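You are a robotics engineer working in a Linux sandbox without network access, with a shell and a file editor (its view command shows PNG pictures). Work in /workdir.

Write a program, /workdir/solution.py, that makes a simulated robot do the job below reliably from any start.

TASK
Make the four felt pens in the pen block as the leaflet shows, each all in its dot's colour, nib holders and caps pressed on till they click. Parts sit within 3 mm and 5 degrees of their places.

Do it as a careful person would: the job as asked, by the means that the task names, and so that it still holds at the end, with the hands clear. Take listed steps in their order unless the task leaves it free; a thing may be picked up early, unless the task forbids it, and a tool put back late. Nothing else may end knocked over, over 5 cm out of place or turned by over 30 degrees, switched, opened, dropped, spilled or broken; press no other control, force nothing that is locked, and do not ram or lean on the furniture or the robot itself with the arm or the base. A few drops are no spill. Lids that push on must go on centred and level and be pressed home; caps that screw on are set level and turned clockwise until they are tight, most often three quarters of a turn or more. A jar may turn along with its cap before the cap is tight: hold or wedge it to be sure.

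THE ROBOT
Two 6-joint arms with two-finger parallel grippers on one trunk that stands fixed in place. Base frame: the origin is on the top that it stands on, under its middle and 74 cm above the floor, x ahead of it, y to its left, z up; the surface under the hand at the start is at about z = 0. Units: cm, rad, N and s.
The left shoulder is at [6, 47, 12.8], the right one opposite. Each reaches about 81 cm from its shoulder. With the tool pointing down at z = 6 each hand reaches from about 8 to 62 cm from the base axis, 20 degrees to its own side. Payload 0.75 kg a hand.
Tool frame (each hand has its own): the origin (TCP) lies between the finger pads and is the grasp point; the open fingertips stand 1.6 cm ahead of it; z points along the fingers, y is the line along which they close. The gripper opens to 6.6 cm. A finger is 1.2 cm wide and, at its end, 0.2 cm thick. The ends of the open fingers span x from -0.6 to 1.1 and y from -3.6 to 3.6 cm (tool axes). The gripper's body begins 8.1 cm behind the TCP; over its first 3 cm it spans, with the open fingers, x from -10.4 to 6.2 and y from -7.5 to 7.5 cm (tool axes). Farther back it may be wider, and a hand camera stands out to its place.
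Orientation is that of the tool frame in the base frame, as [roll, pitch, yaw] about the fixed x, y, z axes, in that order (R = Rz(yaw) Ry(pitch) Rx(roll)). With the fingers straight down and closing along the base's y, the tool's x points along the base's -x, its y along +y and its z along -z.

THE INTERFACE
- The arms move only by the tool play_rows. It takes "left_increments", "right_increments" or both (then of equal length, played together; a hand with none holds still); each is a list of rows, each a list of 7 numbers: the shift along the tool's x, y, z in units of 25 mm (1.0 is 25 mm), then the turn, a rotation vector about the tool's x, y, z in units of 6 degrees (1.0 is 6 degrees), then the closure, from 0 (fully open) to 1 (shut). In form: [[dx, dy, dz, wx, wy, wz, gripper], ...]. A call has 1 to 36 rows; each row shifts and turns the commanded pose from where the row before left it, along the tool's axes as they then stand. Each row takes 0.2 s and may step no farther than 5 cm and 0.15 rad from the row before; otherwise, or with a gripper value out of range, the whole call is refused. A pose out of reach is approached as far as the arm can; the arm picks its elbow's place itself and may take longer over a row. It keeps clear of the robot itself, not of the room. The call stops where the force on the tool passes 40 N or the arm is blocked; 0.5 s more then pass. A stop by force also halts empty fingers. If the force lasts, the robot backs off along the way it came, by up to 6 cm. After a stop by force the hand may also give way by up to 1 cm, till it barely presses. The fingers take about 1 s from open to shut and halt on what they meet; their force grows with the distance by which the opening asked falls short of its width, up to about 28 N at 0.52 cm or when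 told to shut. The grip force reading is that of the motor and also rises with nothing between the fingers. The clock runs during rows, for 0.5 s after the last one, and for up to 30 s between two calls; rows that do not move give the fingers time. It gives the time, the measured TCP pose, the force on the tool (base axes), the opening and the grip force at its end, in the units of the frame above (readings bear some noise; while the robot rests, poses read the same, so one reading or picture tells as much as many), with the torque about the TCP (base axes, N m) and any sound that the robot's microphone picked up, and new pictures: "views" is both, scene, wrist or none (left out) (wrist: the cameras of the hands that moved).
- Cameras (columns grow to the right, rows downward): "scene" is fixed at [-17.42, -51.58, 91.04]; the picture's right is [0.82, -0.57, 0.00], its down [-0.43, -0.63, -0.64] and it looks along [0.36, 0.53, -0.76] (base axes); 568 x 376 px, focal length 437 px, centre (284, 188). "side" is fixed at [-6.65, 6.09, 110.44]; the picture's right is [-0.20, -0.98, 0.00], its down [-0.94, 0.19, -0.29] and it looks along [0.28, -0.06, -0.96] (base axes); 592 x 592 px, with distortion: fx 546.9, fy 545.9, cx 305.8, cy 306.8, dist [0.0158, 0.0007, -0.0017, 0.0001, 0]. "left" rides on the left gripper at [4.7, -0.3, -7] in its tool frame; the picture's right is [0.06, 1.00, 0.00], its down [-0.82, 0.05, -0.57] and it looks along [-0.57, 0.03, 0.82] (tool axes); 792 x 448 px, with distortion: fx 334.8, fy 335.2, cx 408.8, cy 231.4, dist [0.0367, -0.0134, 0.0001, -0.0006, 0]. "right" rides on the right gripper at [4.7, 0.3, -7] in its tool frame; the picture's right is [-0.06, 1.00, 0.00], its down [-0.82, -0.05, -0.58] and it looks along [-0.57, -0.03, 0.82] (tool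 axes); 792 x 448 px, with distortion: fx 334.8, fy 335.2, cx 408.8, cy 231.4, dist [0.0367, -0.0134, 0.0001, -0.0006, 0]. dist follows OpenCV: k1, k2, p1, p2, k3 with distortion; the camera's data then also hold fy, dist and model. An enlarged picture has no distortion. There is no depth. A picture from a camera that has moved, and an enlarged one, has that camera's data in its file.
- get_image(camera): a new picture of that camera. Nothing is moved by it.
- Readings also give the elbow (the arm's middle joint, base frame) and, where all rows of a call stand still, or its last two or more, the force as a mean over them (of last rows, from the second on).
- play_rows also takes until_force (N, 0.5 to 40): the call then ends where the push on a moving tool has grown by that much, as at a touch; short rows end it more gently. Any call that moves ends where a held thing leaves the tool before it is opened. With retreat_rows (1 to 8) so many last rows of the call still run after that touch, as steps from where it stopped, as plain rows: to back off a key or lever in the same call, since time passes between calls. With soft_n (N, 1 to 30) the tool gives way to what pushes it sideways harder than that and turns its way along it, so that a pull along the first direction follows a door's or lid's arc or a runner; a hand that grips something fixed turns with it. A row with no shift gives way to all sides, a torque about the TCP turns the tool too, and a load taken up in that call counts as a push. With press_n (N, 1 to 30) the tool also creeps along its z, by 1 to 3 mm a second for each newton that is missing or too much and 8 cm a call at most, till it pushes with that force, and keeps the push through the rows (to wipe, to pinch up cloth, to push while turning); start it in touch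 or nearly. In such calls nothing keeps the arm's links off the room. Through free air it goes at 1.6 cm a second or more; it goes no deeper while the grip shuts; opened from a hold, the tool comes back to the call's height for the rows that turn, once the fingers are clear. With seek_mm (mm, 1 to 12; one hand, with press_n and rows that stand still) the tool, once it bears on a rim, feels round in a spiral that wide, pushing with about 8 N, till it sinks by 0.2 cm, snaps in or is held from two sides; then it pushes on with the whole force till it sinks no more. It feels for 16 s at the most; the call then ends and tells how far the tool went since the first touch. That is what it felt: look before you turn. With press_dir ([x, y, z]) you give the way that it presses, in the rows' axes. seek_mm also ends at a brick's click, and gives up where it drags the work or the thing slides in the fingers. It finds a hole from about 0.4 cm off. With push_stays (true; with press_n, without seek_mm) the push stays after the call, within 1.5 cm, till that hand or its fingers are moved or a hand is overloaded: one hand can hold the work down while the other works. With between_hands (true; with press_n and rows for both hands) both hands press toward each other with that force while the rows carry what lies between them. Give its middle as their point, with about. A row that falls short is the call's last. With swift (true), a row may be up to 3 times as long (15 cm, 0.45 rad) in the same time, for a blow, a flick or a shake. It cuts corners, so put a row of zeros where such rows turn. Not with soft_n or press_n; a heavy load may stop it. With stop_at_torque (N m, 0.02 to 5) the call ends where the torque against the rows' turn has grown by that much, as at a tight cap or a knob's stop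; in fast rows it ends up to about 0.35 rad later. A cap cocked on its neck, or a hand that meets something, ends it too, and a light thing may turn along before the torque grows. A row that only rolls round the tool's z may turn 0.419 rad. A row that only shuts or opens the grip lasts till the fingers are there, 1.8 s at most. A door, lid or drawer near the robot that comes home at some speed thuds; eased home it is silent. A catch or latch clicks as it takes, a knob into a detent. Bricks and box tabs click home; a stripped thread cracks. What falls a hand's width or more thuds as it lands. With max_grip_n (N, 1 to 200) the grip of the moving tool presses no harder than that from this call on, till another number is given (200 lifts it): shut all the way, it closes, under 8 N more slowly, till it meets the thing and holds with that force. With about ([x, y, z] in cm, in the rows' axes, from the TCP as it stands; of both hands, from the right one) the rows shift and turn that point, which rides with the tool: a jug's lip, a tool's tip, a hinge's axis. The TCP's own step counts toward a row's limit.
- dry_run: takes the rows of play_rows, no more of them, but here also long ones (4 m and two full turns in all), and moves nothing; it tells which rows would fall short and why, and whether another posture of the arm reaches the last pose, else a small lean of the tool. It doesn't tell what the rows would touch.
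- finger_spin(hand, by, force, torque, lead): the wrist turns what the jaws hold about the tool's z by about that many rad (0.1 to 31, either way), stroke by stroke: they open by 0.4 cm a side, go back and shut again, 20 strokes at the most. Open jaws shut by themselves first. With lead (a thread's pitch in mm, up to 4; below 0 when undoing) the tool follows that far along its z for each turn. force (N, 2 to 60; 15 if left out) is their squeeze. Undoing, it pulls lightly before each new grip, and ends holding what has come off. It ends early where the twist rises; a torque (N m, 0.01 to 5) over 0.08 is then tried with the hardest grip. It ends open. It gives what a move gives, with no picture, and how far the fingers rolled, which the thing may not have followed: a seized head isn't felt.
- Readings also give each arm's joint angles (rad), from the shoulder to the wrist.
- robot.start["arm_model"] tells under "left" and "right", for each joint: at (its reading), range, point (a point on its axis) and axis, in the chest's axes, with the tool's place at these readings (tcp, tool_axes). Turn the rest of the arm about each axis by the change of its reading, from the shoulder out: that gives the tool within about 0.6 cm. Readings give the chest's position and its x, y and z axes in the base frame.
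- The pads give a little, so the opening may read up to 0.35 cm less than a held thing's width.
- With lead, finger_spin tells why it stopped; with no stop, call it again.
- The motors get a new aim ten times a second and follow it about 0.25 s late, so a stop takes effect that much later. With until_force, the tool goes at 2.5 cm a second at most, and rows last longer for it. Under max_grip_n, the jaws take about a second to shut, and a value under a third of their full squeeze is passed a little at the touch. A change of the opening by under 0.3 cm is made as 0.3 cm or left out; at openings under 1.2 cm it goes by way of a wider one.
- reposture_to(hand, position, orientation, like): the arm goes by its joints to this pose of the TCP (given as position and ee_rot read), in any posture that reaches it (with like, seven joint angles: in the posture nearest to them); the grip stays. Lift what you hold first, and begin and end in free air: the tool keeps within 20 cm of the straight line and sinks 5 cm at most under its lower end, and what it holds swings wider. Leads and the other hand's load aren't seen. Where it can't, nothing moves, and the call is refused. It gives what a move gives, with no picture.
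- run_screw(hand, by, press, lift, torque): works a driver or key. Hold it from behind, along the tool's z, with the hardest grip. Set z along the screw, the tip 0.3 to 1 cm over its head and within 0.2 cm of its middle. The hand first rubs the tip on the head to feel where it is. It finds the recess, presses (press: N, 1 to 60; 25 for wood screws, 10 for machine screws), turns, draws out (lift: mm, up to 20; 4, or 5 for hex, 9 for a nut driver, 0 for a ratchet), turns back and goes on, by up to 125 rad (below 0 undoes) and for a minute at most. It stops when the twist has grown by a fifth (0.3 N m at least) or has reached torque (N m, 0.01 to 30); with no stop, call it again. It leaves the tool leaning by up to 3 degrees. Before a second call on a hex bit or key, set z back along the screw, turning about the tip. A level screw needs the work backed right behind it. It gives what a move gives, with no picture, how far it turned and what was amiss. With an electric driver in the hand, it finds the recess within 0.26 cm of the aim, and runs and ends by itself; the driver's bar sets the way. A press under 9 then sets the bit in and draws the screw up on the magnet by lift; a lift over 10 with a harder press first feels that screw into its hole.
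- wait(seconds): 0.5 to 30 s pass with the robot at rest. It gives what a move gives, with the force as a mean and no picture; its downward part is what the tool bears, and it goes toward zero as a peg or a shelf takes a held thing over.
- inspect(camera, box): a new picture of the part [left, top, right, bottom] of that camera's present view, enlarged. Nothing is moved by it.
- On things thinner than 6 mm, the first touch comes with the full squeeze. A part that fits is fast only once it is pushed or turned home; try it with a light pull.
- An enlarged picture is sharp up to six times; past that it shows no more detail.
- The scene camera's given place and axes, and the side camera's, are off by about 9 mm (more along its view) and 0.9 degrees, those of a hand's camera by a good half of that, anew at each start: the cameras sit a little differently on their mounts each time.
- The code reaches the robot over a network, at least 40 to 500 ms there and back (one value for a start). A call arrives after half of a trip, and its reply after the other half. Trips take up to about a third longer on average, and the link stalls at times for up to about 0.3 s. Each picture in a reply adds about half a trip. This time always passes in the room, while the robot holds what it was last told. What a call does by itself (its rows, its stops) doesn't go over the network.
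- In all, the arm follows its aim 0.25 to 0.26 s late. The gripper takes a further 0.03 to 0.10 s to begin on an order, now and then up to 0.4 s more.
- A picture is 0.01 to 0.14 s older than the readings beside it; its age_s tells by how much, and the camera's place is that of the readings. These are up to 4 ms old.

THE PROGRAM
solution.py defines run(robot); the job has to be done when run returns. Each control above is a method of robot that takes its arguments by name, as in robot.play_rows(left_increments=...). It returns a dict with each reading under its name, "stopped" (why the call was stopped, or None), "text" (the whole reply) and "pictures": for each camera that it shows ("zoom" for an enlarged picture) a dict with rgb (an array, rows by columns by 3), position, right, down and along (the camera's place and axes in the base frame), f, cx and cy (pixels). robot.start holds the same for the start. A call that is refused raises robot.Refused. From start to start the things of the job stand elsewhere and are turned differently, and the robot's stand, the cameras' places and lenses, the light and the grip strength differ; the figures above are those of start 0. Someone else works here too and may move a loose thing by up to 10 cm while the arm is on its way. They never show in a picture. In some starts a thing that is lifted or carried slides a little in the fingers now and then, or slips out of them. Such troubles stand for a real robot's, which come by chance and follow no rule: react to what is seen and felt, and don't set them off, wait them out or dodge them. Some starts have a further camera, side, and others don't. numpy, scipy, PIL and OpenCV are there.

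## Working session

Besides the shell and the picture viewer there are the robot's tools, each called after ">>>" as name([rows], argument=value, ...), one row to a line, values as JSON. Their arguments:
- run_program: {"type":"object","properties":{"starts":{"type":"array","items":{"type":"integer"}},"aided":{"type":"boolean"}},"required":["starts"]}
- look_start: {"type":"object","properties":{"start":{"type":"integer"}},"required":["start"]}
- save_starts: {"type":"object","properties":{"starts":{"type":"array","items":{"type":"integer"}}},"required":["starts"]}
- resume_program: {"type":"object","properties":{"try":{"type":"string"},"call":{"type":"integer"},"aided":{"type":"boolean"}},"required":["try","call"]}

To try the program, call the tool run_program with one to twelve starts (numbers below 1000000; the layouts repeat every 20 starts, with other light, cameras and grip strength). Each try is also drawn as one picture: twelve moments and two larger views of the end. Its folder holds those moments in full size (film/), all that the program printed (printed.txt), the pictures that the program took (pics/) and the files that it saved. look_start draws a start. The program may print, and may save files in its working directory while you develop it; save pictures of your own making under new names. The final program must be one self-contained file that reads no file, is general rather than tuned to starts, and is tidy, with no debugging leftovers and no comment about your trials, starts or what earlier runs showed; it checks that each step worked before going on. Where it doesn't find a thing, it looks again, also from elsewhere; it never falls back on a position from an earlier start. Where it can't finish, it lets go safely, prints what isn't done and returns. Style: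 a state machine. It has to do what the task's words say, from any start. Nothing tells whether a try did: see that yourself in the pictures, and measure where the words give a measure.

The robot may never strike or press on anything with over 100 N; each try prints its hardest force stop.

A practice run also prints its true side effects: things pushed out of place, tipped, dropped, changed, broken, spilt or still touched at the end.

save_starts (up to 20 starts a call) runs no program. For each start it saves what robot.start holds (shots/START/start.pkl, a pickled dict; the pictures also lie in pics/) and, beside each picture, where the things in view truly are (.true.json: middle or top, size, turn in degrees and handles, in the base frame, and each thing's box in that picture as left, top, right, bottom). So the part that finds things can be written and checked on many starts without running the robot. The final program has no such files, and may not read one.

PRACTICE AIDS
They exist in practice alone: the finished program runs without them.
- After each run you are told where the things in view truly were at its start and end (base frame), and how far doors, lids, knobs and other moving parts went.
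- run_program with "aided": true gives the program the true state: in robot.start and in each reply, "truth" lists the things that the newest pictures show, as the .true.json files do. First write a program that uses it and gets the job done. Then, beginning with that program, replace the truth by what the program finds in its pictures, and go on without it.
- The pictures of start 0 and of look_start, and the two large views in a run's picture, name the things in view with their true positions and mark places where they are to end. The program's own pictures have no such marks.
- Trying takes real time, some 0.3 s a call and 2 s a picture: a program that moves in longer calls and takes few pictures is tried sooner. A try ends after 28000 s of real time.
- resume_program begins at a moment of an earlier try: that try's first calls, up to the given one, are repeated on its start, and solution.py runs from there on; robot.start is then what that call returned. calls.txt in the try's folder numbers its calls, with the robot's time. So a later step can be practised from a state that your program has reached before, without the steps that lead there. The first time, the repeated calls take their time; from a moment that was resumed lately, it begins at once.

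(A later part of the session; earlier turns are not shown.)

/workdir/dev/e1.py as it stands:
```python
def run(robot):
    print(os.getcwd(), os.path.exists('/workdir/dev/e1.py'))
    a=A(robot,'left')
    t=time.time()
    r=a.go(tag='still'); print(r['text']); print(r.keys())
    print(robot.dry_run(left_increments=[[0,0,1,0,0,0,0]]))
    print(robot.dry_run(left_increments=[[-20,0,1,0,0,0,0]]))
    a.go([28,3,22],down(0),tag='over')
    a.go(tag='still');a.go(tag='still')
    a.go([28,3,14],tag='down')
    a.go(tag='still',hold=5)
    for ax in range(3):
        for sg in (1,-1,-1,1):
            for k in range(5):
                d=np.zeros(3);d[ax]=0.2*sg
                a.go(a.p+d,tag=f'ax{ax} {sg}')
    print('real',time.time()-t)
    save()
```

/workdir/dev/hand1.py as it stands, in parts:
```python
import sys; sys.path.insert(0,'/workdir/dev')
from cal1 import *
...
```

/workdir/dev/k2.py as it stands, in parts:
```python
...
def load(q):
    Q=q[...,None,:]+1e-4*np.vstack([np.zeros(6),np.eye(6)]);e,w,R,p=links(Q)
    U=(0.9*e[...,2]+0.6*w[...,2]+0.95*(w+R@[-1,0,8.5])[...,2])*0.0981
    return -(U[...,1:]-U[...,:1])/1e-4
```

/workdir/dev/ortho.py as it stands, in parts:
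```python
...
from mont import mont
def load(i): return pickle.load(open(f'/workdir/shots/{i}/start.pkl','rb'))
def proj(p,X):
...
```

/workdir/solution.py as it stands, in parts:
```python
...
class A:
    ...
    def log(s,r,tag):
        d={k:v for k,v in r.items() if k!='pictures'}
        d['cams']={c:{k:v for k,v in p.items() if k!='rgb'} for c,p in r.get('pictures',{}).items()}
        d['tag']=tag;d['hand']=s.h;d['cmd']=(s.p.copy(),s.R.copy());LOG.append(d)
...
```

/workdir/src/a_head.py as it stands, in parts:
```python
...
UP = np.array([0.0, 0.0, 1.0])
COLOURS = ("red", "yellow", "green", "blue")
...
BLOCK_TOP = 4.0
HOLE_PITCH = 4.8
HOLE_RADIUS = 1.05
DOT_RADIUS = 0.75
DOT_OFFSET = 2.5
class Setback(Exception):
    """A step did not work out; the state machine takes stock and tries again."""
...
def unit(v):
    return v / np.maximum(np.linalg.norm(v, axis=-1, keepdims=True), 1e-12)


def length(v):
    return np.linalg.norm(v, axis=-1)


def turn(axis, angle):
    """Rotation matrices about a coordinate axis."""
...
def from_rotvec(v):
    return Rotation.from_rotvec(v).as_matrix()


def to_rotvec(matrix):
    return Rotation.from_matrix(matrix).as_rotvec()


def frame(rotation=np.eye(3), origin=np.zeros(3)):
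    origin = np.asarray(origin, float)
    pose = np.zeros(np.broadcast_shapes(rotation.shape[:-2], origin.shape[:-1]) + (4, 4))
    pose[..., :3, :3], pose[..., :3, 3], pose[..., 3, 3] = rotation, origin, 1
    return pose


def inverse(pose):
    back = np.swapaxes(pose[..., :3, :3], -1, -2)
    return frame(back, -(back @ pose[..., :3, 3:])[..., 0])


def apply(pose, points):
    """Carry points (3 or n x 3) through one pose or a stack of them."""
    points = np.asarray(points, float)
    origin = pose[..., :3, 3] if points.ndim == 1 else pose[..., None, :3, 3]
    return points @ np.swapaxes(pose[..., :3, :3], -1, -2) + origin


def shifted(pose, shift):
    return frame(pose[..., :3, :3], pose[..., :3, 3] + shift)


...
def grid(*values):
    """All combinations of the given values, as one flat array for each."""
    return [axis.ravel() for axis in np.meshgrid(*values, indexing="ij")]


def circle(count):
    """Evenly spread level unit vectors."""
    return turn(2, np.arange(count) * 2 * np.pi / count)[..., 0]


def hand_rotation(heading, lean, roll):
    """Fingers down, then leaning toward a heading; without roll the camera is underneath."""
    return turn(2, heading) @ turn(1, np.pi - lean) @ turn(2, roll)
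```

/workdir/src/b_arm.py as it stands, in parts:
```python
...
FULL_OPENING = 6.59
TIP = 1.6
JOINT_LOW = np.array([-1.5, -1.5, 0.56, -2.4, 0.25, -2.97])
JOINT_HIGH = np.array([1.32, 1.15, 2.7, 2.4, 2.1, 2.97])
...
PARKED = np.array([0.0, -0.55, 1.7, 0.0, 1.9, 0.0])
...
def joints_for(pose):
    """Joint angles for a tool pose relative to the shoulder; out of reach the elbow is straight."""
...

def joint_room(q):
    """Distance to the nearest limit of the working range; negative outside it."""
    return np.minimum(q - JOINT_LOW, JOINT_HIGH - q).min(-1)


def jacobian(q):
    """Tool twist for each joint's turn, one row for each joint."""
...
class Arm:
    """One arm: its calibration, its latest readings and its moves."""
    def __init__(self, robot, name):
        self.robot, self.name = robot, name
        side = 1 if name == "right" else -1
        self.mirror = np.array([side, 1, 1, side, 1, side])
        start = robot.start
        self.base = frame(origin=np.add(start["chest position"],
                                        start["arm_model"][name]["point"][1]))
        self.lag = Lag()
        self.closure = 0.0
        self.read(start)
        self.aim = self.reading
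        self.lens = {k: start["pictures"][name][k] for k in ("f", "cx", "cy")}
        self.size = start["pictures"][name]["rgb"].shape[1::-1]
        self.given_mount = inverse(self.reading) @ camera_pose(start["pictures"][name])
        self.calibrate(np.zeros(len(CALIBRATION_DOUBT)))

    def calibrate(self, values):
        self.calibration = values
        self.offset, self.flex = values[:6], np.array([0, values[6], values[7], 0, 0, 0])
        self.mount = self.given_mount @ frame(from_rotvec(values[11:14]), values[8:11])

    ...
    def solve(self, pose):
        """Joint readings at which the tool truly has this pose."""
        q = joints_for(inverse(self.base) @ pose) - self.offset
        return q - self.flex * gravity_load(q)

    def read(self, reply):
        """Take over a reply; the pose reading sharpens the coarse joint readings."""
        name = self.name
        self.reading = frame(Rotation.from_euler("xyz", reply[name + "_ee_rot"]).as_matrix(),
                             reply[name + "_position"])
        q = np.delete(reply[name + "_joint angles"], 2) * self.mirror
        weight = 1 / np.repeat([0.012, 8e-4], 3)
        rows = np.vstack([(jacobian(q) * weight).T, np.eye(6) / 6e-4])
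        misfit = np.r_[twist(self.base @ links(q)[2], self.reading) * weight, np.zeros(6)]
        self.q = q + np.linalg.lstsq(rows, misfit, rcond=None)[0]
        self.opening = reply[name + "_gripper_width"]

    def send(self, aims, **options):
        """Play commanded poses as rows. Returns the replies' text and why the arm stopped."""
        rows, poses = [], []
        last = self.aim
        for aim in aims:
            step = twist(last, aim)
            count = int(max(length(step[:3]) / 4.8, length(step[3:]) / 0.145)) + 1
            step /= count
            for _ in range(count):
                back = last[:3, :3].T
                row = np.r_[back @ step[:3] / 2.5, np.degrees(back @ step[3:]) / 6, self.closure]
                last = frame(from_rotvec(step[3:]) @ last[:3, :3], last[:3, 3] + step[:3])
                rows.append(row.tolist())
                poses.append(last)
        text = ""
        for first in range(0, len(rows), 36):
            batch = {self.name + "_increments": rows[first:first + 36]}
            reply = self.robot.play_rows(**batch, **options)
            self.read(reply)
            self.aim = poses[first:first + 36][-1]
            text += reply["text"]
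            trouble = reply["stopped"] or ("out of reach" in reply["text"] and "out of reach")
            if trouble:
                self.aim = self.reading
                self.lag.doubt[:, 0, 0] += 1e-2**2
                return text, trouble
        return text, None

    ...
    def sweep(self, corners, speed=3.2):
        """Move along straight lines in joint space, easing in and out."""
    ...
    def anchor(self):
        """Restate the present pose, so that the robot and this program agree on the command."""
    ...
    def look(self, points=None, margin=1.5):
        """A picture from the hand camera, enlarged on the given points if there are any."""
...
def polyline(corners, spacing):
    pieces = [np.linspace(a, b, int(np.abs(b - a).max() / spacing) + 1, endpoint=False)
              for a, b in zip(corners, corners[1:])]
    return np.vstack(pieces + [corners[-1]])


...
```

```bash
cd /workdir/src && cat > c_view.py <<'E'
# ---------------------------------------------------------------- pictures

def camera_pose(picture):
    axes = np.array([picture["right"], picture["down"], picture["along"]]).T
    return frame(from_rotvec(to_rotvec(axes)), picture["position"])


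def chroma(rgb):
    """Log ratios red / green and green / blue, which shading leaves nearly unchanged."""
    logs = np.log(rgb + 8.0)
    return logs[..., 0] - logs[..., 1], logs[..., 1] - logs[..., 2]


def tint(rgb, colour):
    """How strongly pixels show a pen colour; above 1 they count as that colour."""
    a, b = chroma(rgb)
    if colour == "red":
        return (a - 0.5 * np.maximum(b, 0)) / 0.35
    if colour == "yellow":
        return (b - 1.2 * np.abs(a - 0.05)) / 0.5
    if colour == "green":
        return np.minimum(-a, 2 * b) / 0.33
    return (-b - 0.3 * np.maximum(a, 0)) / 0.4


def woody(rgb):
    a, b = chroma(rgb)
    return (a > 0.02) & (a < 0.5) & (b > 0.12) & (b < 0.75) & (rgb[..., 0] > 70)


def sample(image, pixels):
    """Interpolated values of an image; zero outside it."""
    flat = pixels.reshape(-1, 2).astype(np.float32)
    padded = np.pad(flat, ((0, -len(flat) % 256), (0, 0))).reshape(-1, 256, 2)
    values = cv2.remap(image, padded, None, cv2.INTER_LINEAR)
    return values.reshape(padded.size // 2, -1)[:len(flat)].reshape(pixels.shape[:-1]
                                                                    + image.shape[2:])


def blobs(mask, least):
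    """Middle, pixel count and box of each connected patch of a mask."""
    _, _, stats, middles = cv2.connectedComponentsWithStats(mask.astype(np.uint8))
    return [(middle, row[4], row[:4]) for middle, row in zip(middles[1:], stats[1:])
            if row[4] >= least]


def finger_slice(z, opening):
    """Corners of the cross-section of the finger on the +y side."""
    back = TIP - z
    low, high = -0.55 - 0.365 * min(back, 6.9), 0.55 + 0.23 * min(back, 5.3) + 0.9 * (back > 6)
    inner, outer = opening / 2 + 0.085 * back, opening / 2 + min(0.15 + 0.44 * back, 2.7)
    return np.array([[x, y, z] for x in (low, high) for y in (inner, outer)])


class View:
    """An undistorted picture from a hand camera, with the arm's state when it was taken."""

    def __init__(self, arm, picture):
        self.arm, self.q, self.opening = arm, arm.q, arm.opening
        self.rgb = cv2.GaussianBlur(picture["rgb"].astype(np.float32), (0, 0), 0.7)
        self.f = picture["f"]
        self.centre = np.array([picture["cx"], picture["cy"]]) - 0.5
        self.masks = {}
        self.update()
        self.clear = np.zeros(self.rgb.shape[:2], np.uint8)
        self.clear[2:-2, 2:-2] = 1
        finger = np.vstack([finger_slice(z, self.opening) for z in (TIP, -3.7, -5.3)])
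        for side in (1, -1):
            corners = self.project(apply(self.tool, finger * [1, side, 1]))
            cv2.fillConvexPoly(self.clear, cv2.convexHull(np.int32(corners)), 0)

    def update(self):
        """Place the picture by the arm's present calibration."""
        self.tool = self.arm.pose(self.q)
        self.pose = self.tool @ self.arm.mount
        self.eye = self.pose[:3, 3]

    def project(self, points, pose=None):
        pose = self.pose if pose is None else pose
        local = (points - pose[:3, 3]) @ pose[:3, :3]
        return self.centre + self.f * local[..., :2] / np.maximum(local[..., 2:], 0.3)

    def ray(self, pixels):
        slopes = (np.asarray(pixels) - self.centre) / self.f
        return slopes @ self.pose[:3, :2].T + self.pose[:3, 2]

    def ground(self, pixels, height):
        """Where the rays through pixels meet a level plane."""
        rays = self.ray(pixels)
        return self.eye + rays * (height - self.eye[2]) / np.minimum(rays[..., 2:], -1e-3)

    def scale(self, point):
        """Pixels per cm near a point."""
        return self.f / max((point - self.eye) @ self.pose[:3, 2], 1.0)

    def shows(self, points):
        return sample(self.clear, self.project(points)) > 0

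    def mask(self, colour):
        if colour not in self.masks:
            level = np.clip(tint(self.rgb, colour) * 1.5 - 1, 0, 1) * (self.rgb.max(2) > 22)
            self.masks[colour] = level.astype(np.float32)
        return self.masks[colour]

    def edges(self, pixels, normals, reach, colour=None):
        """Offset along each normal to the likeliest edge, and how trustworthy it is.

        With a colour, only edges that have it on the inner side alone are taken.
        """
        step = max(0.5, reach / 16)
        along = np.arange(-int(reach / step) - 8, int(reach / step) + 9) * step
        spots = pixels[:, None] + along[:, None] * normals[:, None]
        profile = sample(self.rgb, spots)
        slope = length(profile[:, 10:-6] - profile[:, 6:-10])
        merit = slope / (slope + 40)
        if colour:
            shade = sample(self.mask(colour), spots)
            merit *= np.maximum(shade[:, 2:-14], shade[:, 5:-11]) * (1 - shade[:, 14:-2])
        clear = sample(self.clear, spots)
        merit *= (clear[:, :-16] > 0) & (clear[:, 16:] > 0)
        along = along[8:-8]
        rows = np.arange(len(pixels))[:, None]
        best = np.argmax(merit * np.exp(-0.5 * (along / reach) ** 2), 1)[:, None]
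        near = np.clip(best + np.arange(-3, 4), 0, len(along) - 1)
        peak = slope[rows, near]
        peak = np.maximum(peak - 0.7 * peak.max(1, keepdims=True), 0) + 1e-9
        return (peak * along[near]).sum(1) / peak.sum(1), merit[rows, best][:, 0]


# ---------------------------------------------------------------- calibration

# Joint offsets, flex of shoulder and elbow, shift and turn of the camera on its mount.
CALIBRATION_DOUBT = np.r_[[0.04] * 6, [1e-3] * 2, [0.5] * 3, [0.012] * 3]
ROW = HOLE_PITCH * np.array([1.5, 0.5, -0.5, -1.5])
BLOCK_MARKS = np.array([[x, y, 0] for x in (-DOT_OFFSET, 0) for y in ROW])


def block_pose(values):
    return frame(turn(2, values[3]), values[:3])


def find_dots(view):
    """The block's row of four dots from left to right, as colours and pixels, or None."""
    spots = []
    for colour in COLOURS:
        for middle, area, _ in blobs((tint(view.rgb, colour) > 0.8) & (view.clear > 0), 25):
            place, right, below = view.ground(middle + np.eye(3, 2, -1), BLOCK_TOP)
            size = area * length(np.cross(right - place, below - place)) / (np.pi * DOT_RADIUS**2)
            around = sample(view.rgb, view.project(place + 1.15 * circle(12)))
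            if 0.45 < size < 1.7 and np.mean(woody(around) | (around.min(1) > 200)) > 0.6:
                spots.append((colour, middle, place))
    rows = []
    for group in itertools.combinations(spots, 4):
        group = sorted(group, key=lambda spot: -spot[2][1])
        steps = np.diff([spot[2] for spot in group], axis=0)
        crooked = length(steps - steps.mean(0)).max()
        pitch = length(steps.mean(0)) / HOLE_PITCH
        if len({spot[0] for spot in group}) == 4 and crooked < 0.7 and 0.82 < pitch < 1.2:
            rows.append((crooked, [spot[0] for spot in group], [spot[1] for spot in group]))
    return min(rows, key=lambda row: row[0])[1:] if rows else None


def trace_marks(view, block):
    """Exact pixels of the block's dots and holes, from their outlines: indices and pixels."""
    found = {}
    for index, middle in enumerate(apply(block, BLOCK_MARKS)):
        ring = view.project(middle + (DOT_RADIUS if index < 4 else HOLE_RADIUS) * circle(48))
        normals = unit(np.roll(ring, 1, 0) - np.roll(ring, -1, 0)) @ [[0, 1], [-1, 0]]
        design = np.c_[normals, np.ones(len(ring))]
        shift = np.zeros(3)
        for reach in (0.45, 0.25, 0.12):
            pixels = ring + (design @ shift)[:, None] * normals
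            offsets, merit = view.edges(pixels, normals, reach * view.scale(middle))
            weight = (merit > 0.25) * 1.0
            shift += robust_solve(design, offsets, weight, np.diag([0.1, 0.1, 1]),
                                  2 * reach)[0]
        if np.mean(weight * (np.abs(offsets) < 0.8)) > 0.75:
            found[index] = view.project(middle) + shift[:2]
    return list(found), np.array(list(found.values()))


def robust_solve(design, misfit, weight, prior, spread, pull=0.0):
    """Linear fit that discounts outliers, under a prior; also gives its information matrix."""
    step = np.zeros(design.shape[1])
    for loose in (4, 2, 1, 1):
        trust = weight / (1 + ((misfit - design @ step) / (loose * spread)) ** 2)
        information = design.T @ (design * trust[:, None]) + prior
        step = np.linalg.solve(information, design.T @ (trust * misfit) + pull)
    return step, information


def fingertip_corners(opening):
    return np.array([[0.55, side * (opening / 2 + 0.05), TIP] for side in (-1, 1)])


def find_fingertips(view):
    """Slopes of the rays to the near corners of both fingertips."""
    dark = cv2.morphologyEx(np.uint8(view.rgb.max(2) < 62), cv2.MORPH_OPEN, np.ones((2, 2)))
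    _, labels = cv2.connectedComponents(dark)
    corners = []
    for side in (-1, 1):
        inside = finger_slice(-1.5, view.opening).mean(0) * [1, side, 1]
        column, row = np.int32(view.project(apply(view.tool, inside)))
        rows, columns = np.nonzero(labels == labels[row, column])
        outmost = np.argmax(-side * 0.7 * columns - rows)
        corners.append([columns[outmost], rows[outmost]])
    return (np.array(corners) - view.centre) / view.f


def adjust(sightings, block, noise):
    """Fit the arms' calibration and the block's place to sightings: (view, indices, pixels)."""
    arms = list({view.arm.name: view.arm for view, _, _ in sightings}.values())
    tips = {arm: np.median([find_fingertips(view) for view, _, _ in sightings
                            if view.arm is arm], 0) for arm in arms}

    def seen(view, indices, q, values):
        marks = apply(block_pose(values), BLOCK_MARKS[indices])
        return view.project(marks, view.arm.pose(q) @ view.arm.mount).ravel()

    whiteners = []
    for view, indices, _ in sightings:
        wobble = np.array([seen(view, indices, view.q + 6e-4 * nudge, block)
                           - seen(view, indices, view.q, block) for nudge in np.eye(6)])
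        covariance = wobble.T @ wobble + noise**2 * np.eye(2 * len(indices))
        whiteners.append(np.linalg.inv(np.linalg.cholesky(covariance)))

    def misfit(values):
        terms = [[(values[2] - BLOCK_TOP) / 0.5]]
        for arm, own in zip(arms, np.split(values[4:], len(arms))):
            arm.calibrate(own)
            corners = apply(inverse(arm.mount), fingertip_corners(FULL_OPENING))
            terms += [own / CALIBRATION_DOUBT,
                      (corners[:, :2] / corners[:, 2:] - tips[arm]).ravel() / 5e-3]
        for (view, indices, pixels), whitener in zip(sightings, whiteners):
            terms.append(whitener @ (seen(view, indices, view.q, values) - np.ravel(pixels)))
        return np.concatenate(terms)

    start = np.concatenate([block] + [arm.calibration for arm in arms])
    scale = np.concatenate([[1, 1, 1, 0.05]] + [CALIBRATION_DOUBT] * len(arms))
    values = least_squares(misfit, start, x_scale=scale).x
    values = least_squares(misfit, values, x_scale=scale, loss="soft_l1", f_scale=2,
                           max_nfev=10).x
    error = np.median(np.abs(misfit(values)))
    for view, _, _ in sightings:
        view.update()
    return values[:4], error


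E
cat > e_world.py <<'E'
# ---------------------------------------------------------------- clearance and paths

def filled(low, high, radius=0.9):
    """Spheres (x, y, z, radius) that fill a box."""
    inset = 0.6 * radius
    axes = [np.linspace(a + inset, b - inset, int((b - a - 2 * inset) / (1.6 * radius)) + 2)
            for a, b in zip(low, high)]
    return np.pad(np.stack(grid(*axes), 1), ((0, 0), (0, 1)), constant_values=radius)


HAND_BODY = np.vstack([
    filled([-2.2, -7.6, -10.1], [1.9, 7.6, -7.4]),
    filled([-3.9, -2.6, -13.5], [3.0, 2.6, -8.9], 1.6),
    filled([-11.5, -2.4, -14.0], [-6.2, 2.4, -10.1], 1.2),
    [[-5.2, 0, -12.4, 2.0], [5.1, 0, -8.25, 1.35], [3.0, 0, -8.6, 0.9]],
    [[0, 0, z, 3.6] for z in (-15.0, -17.5, -20.0)]])


def hand_spheres(opening, load=None):
    """The hand, and what it holds, as spheres in the tool frame."""
    spheres = [HAND_BODY] if load is None else [HAND_BODY, load]
    for z in (TIP, 1.1, 0.5, -0.3, -1.2, -2.3, -3.7, -5.3, -6.5):
        corners = finger_slice(z, opening)
        points = np.vstack([corners, (corners[:2] + corners[2:]) / 2])
        spheres += [np.c_[points * [1, side, 1], np.full(6, 0.04 * (TIP - z))] for side in (1, -1)]
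    return np.vstack(spheres)


class Box:
    def __init__(self, pose, low, high):
        self.pose = pose @ frame(origin=np.add(low, high) / 2)
        self.half = np.subtract(high, low) / 2

    def distance(self, points):
        beyond = np.abs((points - self.pose[:3, 3]) @ self.pose[:3, :3]) - self.half
        return length(np.maximum(beyond, 0)) + np.minimum(beyond.max(-1), 0)


class Rod:
    def __init__(self, foot, axis, height, radius):
        self.foot, self.axis, self.height, self.radius = np.array(foot), axis, height, radius

    def distance(self, points):
        away = points - self.foot
        along = away @ self.axis
        across = np.sqrt(np.maximum((away * away).sum(-1) - along**2, 0)) - self.radius
        along = np.abs(along - self.height / 2) - self.height / 2
        return (np.hypot(np.maximum(along, 0), np.maximum(across, 0))
                + np.minimum(np.maximum(along, across), 0))


def clearance(obstacles, poses, spheres, enough=6.0):
    """Smallest gap between the spheres and the obstacles, for each pose, up to a cap."""
    points = apply(poses, spheres[:, :3])
    gap = np.full(len(poses), enough)
    reach = (length(spheres[:, :3] - [0, 0, -8]) + spheres[:, 3]).max()
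    middles = apply(poses, [0, 0, -8.0])
    for obstacle in obstacles:
        near = obstacle.distance(middles) - reach < gap
        if near.any():
            gap[near] = np.minimum(gap[near],
                                   (obstacle.distance(points[near]) - spheres[:, 3]).min(1))
    return gap


def find_path(arm, goal, obstacles, spheres):
    """Corners of a clear path in joint space, as short and plain as possible."""
    ends = clearance(obstacles, arm.pose(np.array([arm.q, goal])), spheres)

    def clear(corners):
        path = polyline([arm.q] + corners, 0.025)
        poses = arm.pose(path)
        gone = np.r_[0, np.cumsum(np.abs(np.diff(path, axis=0)).max(1))]
        needed = np.minimum(ends[0] + 4 * gone, ends[1] + 4 * (gone[-1] - gone))
        needed = np.minimum(needed, 3.0) - 0.15
        return (clearance(obstacles, poses, spheres, 3.0) >= needed).all()

    def raised(q, angle):
        return np.maximum(q - angle * np.array([0, 1, 0, 0, -0.5, 0]), JOINT_LOW).clip(
            None, np.maximum(JOINT_HIGH, q))

    detours = [[]] + [[raised(arm.q, a), raised(goal, b)]
                      for a, b in sorted(itertools.product((0, 0.12, 0.25, 0.5), repeat=2),
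                                         key=sum)[1:]]
    for a, b in itertools.product((0.1, 0.3), repeat=2):
        folded = [np.r_[q[0], PARKED[1:3], q[3:]] for q in (arm.q, goal)]
        detours.append([raised(arm.q, a), *folded, raised(goal, b)])
    for detour in detours:
        if clear(detour + [goal]):
            return detour + [goal]
    return None


def viewpoints(arm, target, distance, obstacles, spheres, rolls=(0, np.pi), gap=3.0):
    """Reachable joint readings that show a point from a distance, and their lines of sight."""
    rotations = hand_rotation(*grid(np.arange(24) * np.pi / 12, np.radians([0, 15, 30, 45, 60]),
                                    rolls))
    sight = apply(arm.mount, distance * unit(np.array([0, -0.25, 1])))
    poses = frame(rotations, target - rotations @ sight)
    q = arm.solve(poses)
    good = joint_room(q) > 0.03
    q, poses = q[good], poses[good]
    good = clearance(obstacles, poses, spheres, gap) >= gap
    return q[good], unit(target - apply(poses[good], arm.mount[:3, 3]))


E
cat > f_job0.py <<'E'
class Job:
    def __init__(self, robot):
        self.robot = robot
        self.left, self.right = self.arms = [Arm(robot, "left"), Arm(robot, "right")]
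        self.block = None
        self.views = []

    def obstacles(self, arm):
        things = [Box(frame(), [-50, -150, -9], [150, 150, 0]), Rod([0, 0, 0], UP, 90, 5)]
        for other in self.arms:
            things.append(Rod(other.base[:3, 3] * [1, 1, 0], UP, 3, 10.5))
            things.append(Rod(other.base[:3, 3] * [1, 1, 0], UP, 18, 8))
        things.append(Box(frame(turn(1, 0.35), [41, 0, 0]), [0, -60, -5], [20, 60, 35]))
        y = 0 if self.block is None else self.block[1]
        things.append(Box(frame(), [15, y+14, 0], [41, y+50, 11]))
        things.append(Box(frame(), [8, -80, 0], [41, y+15, 5]))
        return things

    def travel(self, arm, goal):
        path = find_path(arm, goal, self.obstacles(arm), hand_spheres(arm.opening))
        if path is None:
            raise Setback("no clear path")
        arm.sweep(path)

    def look_at(self, arm, target, distance, sight):
        q, lines = viewpoints(arm, np.array(target, float), distance, self.obstacles(arm), hand_spheres(arm.opening))
        cost = np.arccos(np.clip(lines @ unit(np.array(sight, float)), -1, 1)) + 0.06 * np.abs(q - arm.q).sum(1)+0.05*np.abs(q[:,3])
        self.travel(arm, q[np.argmin(cost)])
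        view = arm.look()
        view.tag = 'survey'
        self.views.append(view)
        return view

    def run(self):
        for arm in self.arms:
            arm.sweep([np.r_[arm.q[0], PARKED[1:3], arm.q[3:]], PARKED])
            arm.anchor()
        view = self.look_at(self.left, [30, -3, 4], 34, [0.3, -0.3, -1])
        colours, pixels = find_dots(view)
        dots = view.ground(np.array(pixels), BLOCK_TOP)
        along = dots[0] - dots[-1]
        yaw = np.arctan2(-along[0], along[1])
        self.block = np.r_[dots.mean(0) + turn(2, yaw)[:, 0] * DOT_OFFSET, yaw]
        sightings = [(view, [0, 1, 2, 3], pixels)]
        print(colours, self.block)
        for arm in self.arms:
            target = apply(block_pose(self.block), [-1.2, 0, 0])
            q, lines = viewpoints(arm, target, 23, self.obstacles(arm), hand_spheres(arm.opening), np.arange(8) * np.pi / 4, 4.0)
            q = q[(lines[:, 2] < -0.7) & (np.abs(q[:, 3]) < 1.8)]
            chosen = [q[np.argmin(np.abs(q[:, 3:] - [0, 1.2, 0]).sum(1))]]
            while len(chosen) < 8:
                apart = length((q[:, None] - np.array(chosen)) * [2, 1.5, 1.5, 1, 1, 0.5]).min(1)
                chosen.append(q[np.argmax(apart)])
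            while chosen:
                goal = chosen.pop(np.argmin([np.abs(c - arm.q).max() for c in chosen]))
                self.travel(arm, goal)
                view = arm.look()
                view.tag = 'cal'
                self.views.append(view)
                dots = find_dots(view)
                print(arm.name, np.round(goal, 2), np.round(1e3 * (arm.q - goal)), dots and dots[0])
                if dots:
                    sightings.append((view, [0, 1, 2, 3], dots[1]))
            self.block, error = adjust(sightings, self.block, 1.0)
            print(self.block, error, np.round(arm.calibration, 3))
            y = self.block[1]
            if arm is self.left:
                for target, sight in [([29, y + 31, 4], [0.4, 0.2, -1]), ([29, y + 31, 4], [-0.1, -0.3, -1]), ([42, y + 10, 0], [0.5, -0.1, -1])]:
                    self.look_at(arm, target, 32, sight)
            else:
                for target, sight in [([42, y - 12, 0], [0.4, 0.1, -1]), ([20, y - 20, 0], [0, 0, -1]), ([28, y - 40, 0], [0.1, 0, -1]), ([46, y - 38, 0], [0.4, 0, -1])]:
                    self.look_at(arm, target, 36, sight)
            self.travel(arm, PARKED)
        fine = [(v, *trace_marks(v, block_pose(self.block))) for v, _, _ in sightings]
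        self.block, error = adjust([s for s in fine if len(s[1]) > 3], self.block, 0.15)
        print(self.block, error, [len(s[1]) for s in fine])


def run(robot):
    job = Job(robot)
    try:
        job.run()
    finally:
        dump(job)
E
cat > z_debug.py <<'E'

# ---- development aids
import pickle, time
np.set_printoptions(precision=3, suppress=True, linewidth=200)
VIEWS = []
_view_init = View.__init__
def _init(self, arm, picture):
    _view_init(self, arm, picture)
    VIEWS.append(self)
    self.meta = dict(name=arm.name, q=arm.q.copy(), opening=arm.opening, sense=arm.lag.sense.copy(),
                     picture={k: v for k, v in picture.items() if k != 'rgb'})
View.__init__ = _init
def dump(job):
    pickle.dump(dict(views=[dict(v.meta, tag=getattr(v, 'tag', '')) for v in VIEWS], block=job.block,
                     cal=[a.calibration for a in job.arms], start={k: v for k, v in job.robot.start.items()}), open('log.pkl', 'wb'))
    print('cpu', time.process_time())
E
cat > /workdir/dev/mk.sh <<'E'
#!/bin/bash
cd /workdir/src && cat "$@" > ../solution.py && python3 -m py_compile ../solution.py && wc -l ../solution.py
E
chmod +x /workdir/dev/mk.sh; /workdir/dev/mk.sh a_head.py b_arm.py c_view.py e_world.py f_job0.py z_debug.py
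cat > /workdir/dev/fake.py <<'E'
"""kinematic stand-in for the robot: no pictures but blank ones"""
import sys,pickle,numpy as np
sys.path.insert(0,'/workdir')
import solution as S
from scipy.spatial.transform import Rotation as Rot
class Fake:
    class Refused(Exception): pass
    def __init__(s,i):
        s.start=pickle.load(open(f'/workdir/shots/{i}/start.pkl','rb'));s.st={k:v for k,v in s.start.items() if k!='pictures'};s.rows=0
        s.T={h:S.frame(Rot.from_euler('xyz',s.start[h+'_ee_rot']).as_matrix(),s.start[h+'_position']) for h in('left','right')}
    def upd(s,h):
        sg=1 if h=='right' else -1;T=s.T[h];q=S.joints_for(S.shifted(T,-np.array([6,-47*sg,12.8])))
        s.st.update({h+'_position':T[:3,3].tolist(),h+'_ee_rot':Rot.from_matrix(T[:3,:3]).as_euler('xyz').tolist(),h+'_joint angles':np.insert(q*[sg,1,1,sg,1,sg],2,0).tolist(),'stopped':None,'text':''});return dict(s.st)
    def play_rows(s,**k):
        h='left' if 'left_increments' in k else 'right'
        for r in k[h+'_increments']:
            r=np.array(r);assert np.linalg.norm(r[:3])*2.5<=5 and np.radians(np.linalg.norm(r[3:6])*6)<=.15
            s.T[h]=s.T[h]@S.frame(S.from_rotvec(np.radians(r[3:6]*6)),r[:3]*2.5);s.rows+=1;s.st[h+'_gripper_width']=6.59*(1-r[6])
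        return s.upd(h)
    def reposture_to(s,hand,position,orientation): return s.upd(hand)
    def inspect(s,camera,box):
        return {'pictures':{'zoom':s.start['pictures'][camera]}}
E
cd /workdir && python3 - <<'E'
import sys,time;sys.path.insert(0,'dev')
from fake import *
for i in (0,19):
    r=Fake(i);job=S.Job(r);by={0:4.4,19:-16}[i];bx={0:27,19:32}[i]
    S.find_dots=lambda v:(S.COLOURS,v.project(S.BLOCK_MARKS[:4]+[bx,by,4]))
    S.adjust=lambda s,b,n:(b,0);S.trace_marks=lambda v,b:([],[])
    t=time.time();job.run();print(r.rows,time.time()-t,job.left.pose()[:3,3])
E
```

```text
810 ../solution.py
('red', 'yellow', 'green', 'blue') [27.   4.4  4.  -0. ]
left [-1.2  -0.26  2.26  0.29  0.38  2.76] [  3. -15.   0.  -6.  -1.  -1.] ('red', 'yellow', 'green', 'blue')
left [-0.76  0.12  1.73 -0.52  1.08  2.84] [  0.   4. -16.  -3.   9.   1.] ('red', 'yellow', 'green', 'blue')
left [-1.26  0.72  0.65  0.24  1.88  2.73] [-1. -1. -1.  3.  2. -4.] ('red', 'yellow', 'green', 'blue')
left [-0.78  0.5   1.15 -0.45  1.76  0.5 ] [  1. -18.   8.  -2.  -3.  -0.] ('red', 'yellow', 'green', 'blue')
left [-1.27  0.04  1.73  0.19  1.18 -0.01] [-1.  8. -0.  2. -1.  0.] ('red', 'yellow', 'green', 'blue')
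left [-0.63  0.25  1.67 -0.83  1.25 -2.17] [ 0.  5. -3. -2.  2.  0.] ('red', 'yellow', 'green', 'blue')
left [-0.98 -0.24  2.24 -0.57  0.45 -2.38] [-0.  3.  2.  2. -2. -0.] ('red', 'yellow', 'green', 'blue')
left [-1.31  0.75  0.63  0.24  1.89 -2.82] [ 0. -2. -3.  0.  3.  0.] ('red', 'yellow', 'green', 'blue')
[27.   4.4  4.  -0. ] 0 [0. 0. 0. 0. 0. 0. 0. 0. 0. 0. 0. 0. 0. 0.]
right [ 1.18  0.24  1.46  0.04  1.17 -0.14] [  1.   7. -17.   4. -10.  -4.] ('red', 'yellow', 'green', 'blue')
right [1.24 0.62 0.79 0.   1.73 0.45] [ 0. -2.  2. -4.  8.  4.] ('red', 'yellow', 'green', 'blue')
right [0.86 0.03 2.19 1.58 0.6  1.16] [ -4. -17.  13.   6.  -2.  -1.] ('red', 'yellow', 'green', 'blue')
right [0.78 0.43 1.39 0.82 1.21 2.35] [  0.  15. -11.  -8.   3.   0.] ('red', 'yellow', 'green', 'blue')
right [1.07 0.71 0.64 0.22 1.64 2.94] [ 3. -2.  2.  2. -2.  0.] ('red', 'yellow', 'green', 'blue')
right [ 1.2  -0.02  2.03  0.21  0.36  2.08] [-0. -8.  4.  1. -3. -3.] ('red', 'yellow', 'green', 'blue')
right [ 1.23 -0.03  2.04 -0.36  0.37 -1.89] [-0.  7. -0. -1.  3.  1.] ('red', 'yellow', 'green', 'blue')
right [ 1.03  0.67  0.74  0.23  1.6  -2.62] [-1. -3. -3.  1. -1. -0.] ('red', 'yellow', 'green', 'blue')
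[27.   4.4  4.  -0. ] 0 [0. 0. 0. 0. 0. 0. 0. 0. 0. 0. 0. 0. 0. 0.]
[27.   4.4  4.  -0. ] 0 [0, 0, 0, 0, 0, 0, 0, 0, 0, 0, 0, 0, 0, 0, 0, 0, 0]
385 0.3923470973968506 [24.704 46.975 33.707]
('red', 'yellow', 'green', 'blue') [ 32. -16.   4.   0.]
left [-1.26  0.39  1.43  0.28  0.56  2.75] [  3.  -2. -17.  -6.  -1.  -0.] ('red', 'yellow', 'green', 'blue')
left [-1.19  0.61  0.92  0.08  1.09  2.2 ] [ 0. -1.  0.  0.  9. -4.] ('red', 'yellow', 'green', 'blue')
left [-1.05  0.78  0.62 -0.26  1.29  2.89] [ 0. -1.  1. -1. -0.  2.] ('red', 'yellow', 'green', 'blue')
left [-1.35  0.63  0.93  0.4   1.23  0.67] [ -1. -32.   5.   3.  -2.  -1.] ('red', 'yellow', 'green', 'blue')
left [-1.06  0.78  0.62 -0.36  1.36 -1.58] [ 1. 16. -3. -2.  1.  0.] ('red', 'yellow', 'green', 'blue')
left [-0.94  0.61  1.06 -0.7   1.03 -2.01] [ -0. -10.   3.  -2.  -1.  -0.] ('red', 'yellow', 'green', 'blue')
left [-1.13  0.39  1.43 -0.24  0.55 -2.82] [-0.  4. -0.  2. -1. -1.] ('red', 'yellow', 'green', 'blue')
left [-1.31  0.6   0.98  0.15  1.06 -1.87] [ 0.  0. -2.  0.  1.  1.] ('red', 'yellow', 'green', 'blue')
[ 32. -16.   4.   0.] 0 [0. 0. 0. 0. 0. 0. 0. 0. 0. 0. 0. 0. 0. 0.]
right [ 1.06 -0.19  1.99 -0.2   1.17  0.08] [ 0.  9. -0. -1. -9.  0.] ('red', 'yellow', 'green', 'blue')
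right [ 0.21 -0.38  2.61  1.38  0.9   1.1 ] [ -4. -11.   1.   9.   0.   0.] ('red', 'yellow', 'green', 'blue')
right [ 0.84 -0.55  2.51  0.36  0.44  1.88] [  3.   1. -18.  -8.  -2.   1.] ('red', 'yellow', 'green', 'blue')
right [0.5  0.02 1.81 0.54 1.23 2.43] [-2.  7.  1.  4.  9. -2.] ('red', 'yellow', 'green', 'blue')
right [0.86 0.58 0.93 0.09 1.88 2.71] [ 1. -2.  1. -1.  1. -0.] ('red', 'yellow', 'green', 'blue')
right [ 1.11  0.71  0.78 -0.38  2.03 -2.39] [ 0. -0.  0. -0. -3. -4.] ('red', 'yellow', 'green', 'blue')
right [ 0.45 -0.1   1.99  0.54  1.07 -2.91] [ -0. -11.   7.   1.  -0.   0.] ('red', 'yellow', 'green', 'blue')
right [ 1.02 -0.52  2.47 -0.38  0.46 -2.62] [ 1.  9. -1. -2. -1.  4.] ('red', 'yellow', 'green', 'blue')
[ 32. -16.   4.   0.] 0 [0. 0. 0. 0. 0. 0. 0. 0. 0. 0. 0. 0. 0. 0.]
[ 32. -16.   4.   0.] 0 [0, 0, 0, 0, 0, 0, 0, 0, 0, 0, 0, 0, 0, 0, 0, 0, 0]
390 0.40168070793151855 [24.805 46.977 33.632]
```

```bash
cd /workdir/src && python3 - <<'E'
import re
s=open('b_arm.py').read()
s=s.replace('''def joint_room(q):
    """Distance to the nearest limit of the working range; negative outside it."""
    return np.minimum(q - JOINT_LOW, JOINT_HIGH - q).min(-1)


''','')
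s=s.replace('''    def read(self, reply):''','''    def room(self, q):
        """Distance to the nearest limit of the working range; negative outside it."""
        return np.minimum(q * self.mirror - JOINT_LOW, JOINT_HIGH - q * self.mirror).min(-1)

    def read(self, reply):''')
s=s.replace('joint_room(','self.room(')
open('b_arm.py','w').write(s)
s=open('e_world.py').read()
s=s.replace('joint_room(','arm.room(')
s=s.replace('''        return np.maximum(q - angle * np.array([0, 1, 0, 0, -0.5, 0]), JOINT_LOW).clip(
            None, np.maximum(JOINT_HIGH, q))''','''        return q - np.array([0, min(angle, q[1] - JOINT_LOW[1]), 0, 0, 0, 0])''')
open('e_world.py','w').write(s)
E
/workdir/dev/mk.sh a_head.py b_arm.py c_view.py e_world.py f_job0.py z_debug.py
```

```text
808 ../solution.py
```

>>> run_program(starts=[0,11,19])

```text
start 0: the program crashed; ended at 13 s after 6 calls; force stops 0; side effects: none; picture: runs/008_start0/film.png
truly, at the start (base frame, cm): red pen barrel middle [30.2, 34.3, 5.3], turned -82.0 degrees; red ink core middle [22.6, 38.3, 5.7], turned -82.0 degrees; yellow pen barrel middle [28.8, 44.2, 5.3], turned -82.0 degrees; yellow ink core middle [23.9, 28.4, 5.7], turned -82.0 degrees; green pen barrel middle [30.9, 29.4, 5.3], turned -82.0 degrees; green ink core middle [21.9, 43.3, 5.7], turned -82.0 degrees; blue pen barrel middle [29.5, 39.3, 5.3], turned -82.0 degrees; blue ink core middle [23.3, 33.4, 5.7], turned -82.0 degrees; red nib holder middle [35.1, -10.6, 0.9], turned 151.0 degrees; red jumbo cap middle [15.3, -13.4, 1.1], turned 97.0 degrees; yellow nib holder middle [23.8, -22.9, 1.6], turned 100.0 degrees; yellow jumbo cap middle [32.6, -33.9, 1.8], turned 0.0 degrees; green nib holder middle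 [23.5, -30.5, 3.1], turned -90.0 degrees; green jumbo cap middle [30.5, -25.5, 2.8], turned -90.0 degrees; blue nib holder middle [33.6, 10.3, 0.8], turned 147.0 degrees; blue jumbo cap middle [37.6, -18.1, 1.1], turned 57.0 degrees
truly, at the end (base frame, cm): red pen barrel middle [30.2, 34.3, 5.3], turned -82.0 degrees; red ink core middle [22.6, 38.3, 5.7], turned -82.0 degrees; yellow pen barrel middle [28.8, 44.2, 5.3], turned -82.0 degrees; yellow ink core middle [23.9, 28.4, 5.7], turned -82.0 degrees; green pen barrel middle [30.9, 29.4, 5.3], turned -82.0 degrees; green ink core middle [21.9, 43.3, 5.7], turned -82.0 degrees; blue pen barrel middle [29.5, 39.3, 5.3], turned -82.0 degrees; blue ink core middle [23.3, 33.4, 5.7], turned -82.0 degrees; red nib holder middle [35.1, -10.6, 0.9], turned 151.0 degrees; red jumbo cap middle [15.3, -13.4, 1.1], turned 97.0 degrees; yellow nib holder middle [23.8, -22.9, 1.6], turned 100.0 degrees; yellow jumbo cap middle [32.6, -33.9, 1.8], turned 0.0 degrees; green nib holder middle [23.5, -30.5, 3.1], turned -90.0 degrees; green jumbo cap middle [30.5, -25.5, 2.8], turned -90.0 degrees; blue nib holder middle [33.6, 10.3, 0.8], turned 147.0 degrees; blue jumbo cap middle [37.6, -18.1, 1.1], turned 57.0 degrees
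cpu 0.560729148
Traceback (most recent call last):
  File "solution.py", line 790, in run
    job.run()
    ~~~~~~~^^
  File "solution.py", line 747, in run
    colours, pixels = find_dots(view)
    ^^^^^^^^^^^^^^^
TypeError: cannot unpack non-iterable NoneType object

start 11: the program ran to its end; ended at 132 s after 56 calls; force stops 0; side effects: none; picture: runs/008_start11/film.png
truly, at the start (base frame, cm): red pen barrel middle [29.4, 25.0, 5.3], turned -92.0 degrees; red ink core middle [22.6, 30.3, 5.7], turned -92.0 degrees; yellow pen barrel middle [29.8, 35.0, 5.3], turned -92.0 degrees; yellow ink core middle [22.2, 20.3, 5.7], turned -92.0 degrees; green pen barrel middle [29.2, 20.1, 5.3], turned -92.0 degrees; green ink core middle [22.8, 35.3, 5.7], turned -92.0 degrees; blue pen barrel middle [29.6, 30.0, 5.3], turned -92.0 degrees; blue ink core middle [22.4, 25.3, 5.7], turned -92.0 degrees; red nib holder middle [38.6, -38.6, 0.8], turned -2.0 degrees; red jumbo cap middle [43.7, -28.7, 1.1], turned -175.0 degrees; yellow nib holder middle [27.5, -41.1, 1.6], turned 37.0 degrees; yellow jumbo cap middle [23.2, -32.7, 1.8], turned 37.0 degrees; green nib holder middle [22.2, -42.0, 1.6], turned -54.0 degrees; green jumbo cap middle [30.5, -35.5, 2.8], turned -90.0 degrees; blue nib holder middle [33.7, -53.3, 0.9], turned -23.0 degrees; blue jumbo cap middle [15.1, -20.2, 1.1], turned 164.0 degrees
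truly, at the end (base frame, cm): red pen barrel middle [29.4, 25.0, 5.3], turned -92.0 degrees; red ink core middle [22.6, 30.3, 5.7], turned -92.0 degrees; yellow pen barrel middle [29.8, 35.0, 5.3], turned -92.0 degrees; yellow ink core middle [22.2, 20.3, 5.7], turned -92.0 degrees; green pen barrel middle [29.2, 20.1, 5.3], turned -92.0 degrees; green ink core middle [22.8, 35.3, 5.7], turned -92.0 degrees; blue pen barrel middle [29.6, 30.0, 5.3], turned -92.0 degrees; blue ink core middle [22.4, 25.3, 5.7], turned -92.0 degrees; red nib holder middle [38.6, -38.6, 0.8], turned -2.0 degrees; red jumbo cap middle [43.7, -28.7, 1.1], turned -175.0 degrees; yellow nib holder middle [27.5, -41.1, 1.6], turned 37.0 degrees; yellow jumbo cap middle [23.2, -32.7, 1.8], turned 37.0 degrees; green nib holder middle [22.2, -42.0, 1.6], turned -54.0 degrees; green jumbo cap middle [30.5, -35.5, 2.8], turned -90.0 degrees; blue nib holder middle [33.7, -53.3, 0.9], turned -23.0 degrees; blue jumbo cap middle [15.1, -20.2, 1.1], turned 164.0 degrees
['red', 'yellow', 'green', 'blue'] [27.787 -6.271  4.    -0.031]
left [-1.18  0.31  1.36 -0.04  1.21  0.14] [-7.  0. -1. -0.  5. -8.] ['red', 'yellow', 'green', 'blue']
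left [-1.2   0.72  0.61  0.    1.81  0.11] [  1. -15.  28.  -3. -16.   7.] ['red', 'yellow', 'green', 'blue']
left [-0.83  0.42  1.39 -0.81  1.19 -1.62] [ -3.  25. -29.  -1.   2.   1.] None
left [-1.14  0.68  0.69 -0.17  1.56 -2.46] [  5. -16.  21.  -4.  -4.   2.] ['red', 'yellow', 'green', 'blue']
left [-1.13  0.06  1.9  -0.31  0.42 -2.73] [-4.  5. -6. -1.  1. -2.] ['red', 'yellow', 'green', 'blue']
left [-0.92  0.41  1.3  -0.45  1.13  2.62] [ -3.  14. -29.   4.  22. -15.] ['red', 'yellow', 'green', 'blue']
left [-1.11  0.63  0.8  -0.12  1.48  2.82] [ 3. -5.  9.  4. -8.  3.] ['red', 'yellow', 'green', 'blue']
left [-1.25  0.26  1.46  0.13  0.91  2.89] [  5.  -4.  13.  -8. -12.   8.] ['red', 'yellow', 'green', 'blue']
[26.784 -6.019  4.188 -0.001] 0.2767028363347448 [-0.     0.004 -0.    -0.03  -0.002 -0.019 -0.001 -0.    -0.029 -0.36   0.178  0.005  0.01  -0.002]
right [ 0.76  0.45  1.22  0.45  1.74 -0.53] [ 28.  15.  -7. -15.  -2.  27.] None
right [ 1.26 -0.01  1.79 -0.19  1.18  0.01] [ 3.  2. -6. -1.  2. -8.] None
right [ 0.83 -0.36  2.59  1.77  0.42  1.1 ] [ 6. -1.  4. -1. -3.  4.] None
right [0.6  0.22 1.72 0.83 1.27 2.14] [  3.   0.   4. -13.  -3.  -6.] None
right [1.   0.68 0.73 0.23 1.87 2.62] [ -7. -11.  14.   6.  -3.   0.] None
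right [ 1.18 -0.32  2.31 -0.26  0.39 -2.81] [ -7.  12. -15.   7.  -2.  -7.] None
right [ 0.74  0.08  1.77  0.52  1.09 -2.87] [ 8. -2. -6. -6.  7.  2.] None
right [ 0.95  0.69  0.73  0.22  1.87 -2.93] [ -1.  -9.  23.  -5. -13.   0.] None
[26.783 -6.016  4.188 -0.001] 0.2752844521750368 [0. 0. 0. 0. 0. 0. 0. 0. 0. 0. 0. 0. 0. 0.]
[26.878 -5.756  4.15  -0.022] 0.3053176348472565 [8, 8, 7, 8, 8, 6, 8, 8]
cpu 2.634115882

start 19: the program ran to its end; ended at 111 s after 55 calls; force stops 0; side effects: none; picture: runs/008_start19/film.png
truly, at the start (base frame, cm): red pen barrel middle [34.4, 14.9, 5.3], turned -83.0 degrees; red ink core middle [26.8, 19.1, 5.7], turned -83.0 degrees; yellow pen barrel middle [33.2, 24.8, 5.3], turned -83.0 degrees; yellow ink core middle [28.0, 9.1, 5.7], turned -83.0 degrees; green pen barrel middle [34.9, 9.9, 5.3], turned -83.0 degrees; green ink core middle [26.3, 24.0, 5.7], turned -83.0 degrees; blue pen barrel middle [33.8, 19.9, 5.3], turned -83.0 degrees; blue ink core middle [27.4, 14.1, 5.7], turned -83.0 degrees; red nib holder middle [44.1, -50.7, 0.9], turned -105.0 degrees; red jumbo cap middle [43.8, -29.3, 1.1], turned -104.0 degrees; yellow nib holder middle [31.6, -42.3, 1.6], turned 124.0 degrees; yellow jumbo cap middle [38.2, -48.8, 1.8], turned -58.0 degrees; green nib holder middle [34.0, -47.9, 1.7], turned 31.0 degrees; green jumbo cap middle [38.0, -42.7, 1.8], turned 2.0 degrees; blue nib holder middle [43.4, -61.1, 0.9], turned -46.0 degrees; blue jumbo cap middle [16.9, -65.2, 1.1], turned -126.0 degrees
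truly, at the end (base frame, cm): red pen barrel middle [34.4, 14.9, 5.3], turned -83.0 degrees; red ink core middle [26.8, 19.1, 5.7], turned -83.0 degrees; yellow pen barrel middle [33.2, 24.8, 5.3], turned -83.0 degrees; yellow ink core middle [28.0, 9.1, 5.7], turned -83.0 degrees; green pen barrel middle [34.9, 9.9, 5.3], turned -83.0 degrees; green ink core middle [26.3, 24.0, 5.7], turned -83.0 degrees; blue pen barrel middle [33.8, 19.9, 5.3], turned -83.0 degrees; blue ink core middle [27.4, 14.1, 5.7], turned -83.0 degrees; red nib holder middle [44.1, -50.7, 0.9], turned -105.0 degrees; red jumbo cap middle [43.8, -29.3, 1.1], turned -104.0 degrees; yellow nib holder middle [31.6, -42.3, 1.6], turned 124.0 degrees; yellow jumbo cap middle [38.2, -48.8, 1.8], turned -58.0 degrees; green nib holder middle [34.0, -47.9, 1.7], turned 31.0 degrees; green jumbo cap middle [38.0, -42.7, 1.8], turned 2.0 degrees; blue nib holder middle [43.4, -61.1, 0.9], turned -46.0 degrees; blue jumbo cap middle [16.9, -65.2, 1.1], turned -126.0 degrees
['red', 'yellow', 'green', 'blue'] [ 32.257 -13.558   4.      0.03 ]
left [-1.15  0.7   0.73 -0.04  1.46  0.15] [ 3.  7. -9. -5. 14.  7.] ['red', 'yellow', 'green', 'blue']
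left [-1.25  0.45  1.24  0.27  0.99  1.01] [-0. -0.  8. -3. -4. -3.] ['red', 'yellow', 'green', 'blue']
left [-0.94  0.8   0.63 -0.41  1.38  2.48] [ -0. -11.  20.   0. -17.   7.] ['red', 'yellow', 'green', 'blue']
left [-1.28  0.63  0.87  0.26  1.18  2.61] [ 0. -1.  3.  3.  1. -3.] None
left [-1.24  0.32  1.54  0.27  0.52  2.77] [ -2.   5. -12.   2.   9.  -7.] ['red', 'yellow', 'green', 'blue']
left [-1.11  0.47  1.2  -0.27  1.01 -1.02] [  1.   6. -11.  -1.   5.   9.] ['red', 'yellow', 'green', 'blue']
left [-1.07  0.65  0.84 -0.26  1.19 -2.6 ] [-0.  0.  1.  1.  1. -2.] None
left [-1.11  0.32  1.54 -0.29  0.52 -2.75] [ 1. -3.  4.  1. -2. -6.] ['red', 'yellow', 'green', 'blue']
[ 32.793 -15.324   4.28    0.007] 0.263477914354203 [-0.    -0.009  0.005  0.006 -0.021  0.027  0.     0.    -0.092  0.813 -0.028  0.007  0.004  0.003]
right [ 1.05 -0.16  1.95 -0.2   1.17  0.06] [ 3.  9.  2. -1.  6.  5.] None
right [ 0.24 -0.35  2.58  1.39  0.88  1.11] [-3.  1.  1.  3. -3. -1.] None
right [ 0.83 -0.52  2.48  0.37  0.44  1.86] [-1.  4. -6.  5.  4. -5.] ['red', 'yellow', 'green', 'blue']
right [0.5  0.05 1.76 0.54 1.24 2.45] [ 3. -5.  6.  1. -2. -3.] None
right [ 0.98  0.63  0.84 -0.09  1.92  2.8 ] [ 2. -4.  8. -5. -7.  8.] ['red', 'yellow', 'green', 'blue']
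right [ 1.01 -0.49  2.43 -0.36  0.45 -2.66] [ 1.  2. -7.  2. -2. -5.] None
right [ 0.46 -0.07  1.95  0.53  1.08 -2.9 ] [-4.  3. -7.  2.  9.  1.] None
right [ 0.8   0.64  0.83  0.08  1.93 -2.84] [-1. -1.  6.  3. -5.  3.] ['red', 'yellow', 'green', 'blue']
[ 31.821 -15.754   4.155  -0.008] 0.24347464664676777 [ 0.039 -0.001  0.002 -0.105  0.013  0.012  0.     0.    -0.275  0.561  0.696 -0.001  0.004  0.01 ]
[ 32.296 -15.607   4.313  -0.015] 0.43466812937861443 [8, 8, 8, 8, 8, 8, 8, 7, 7, 8]
cpu 3.284710203
```

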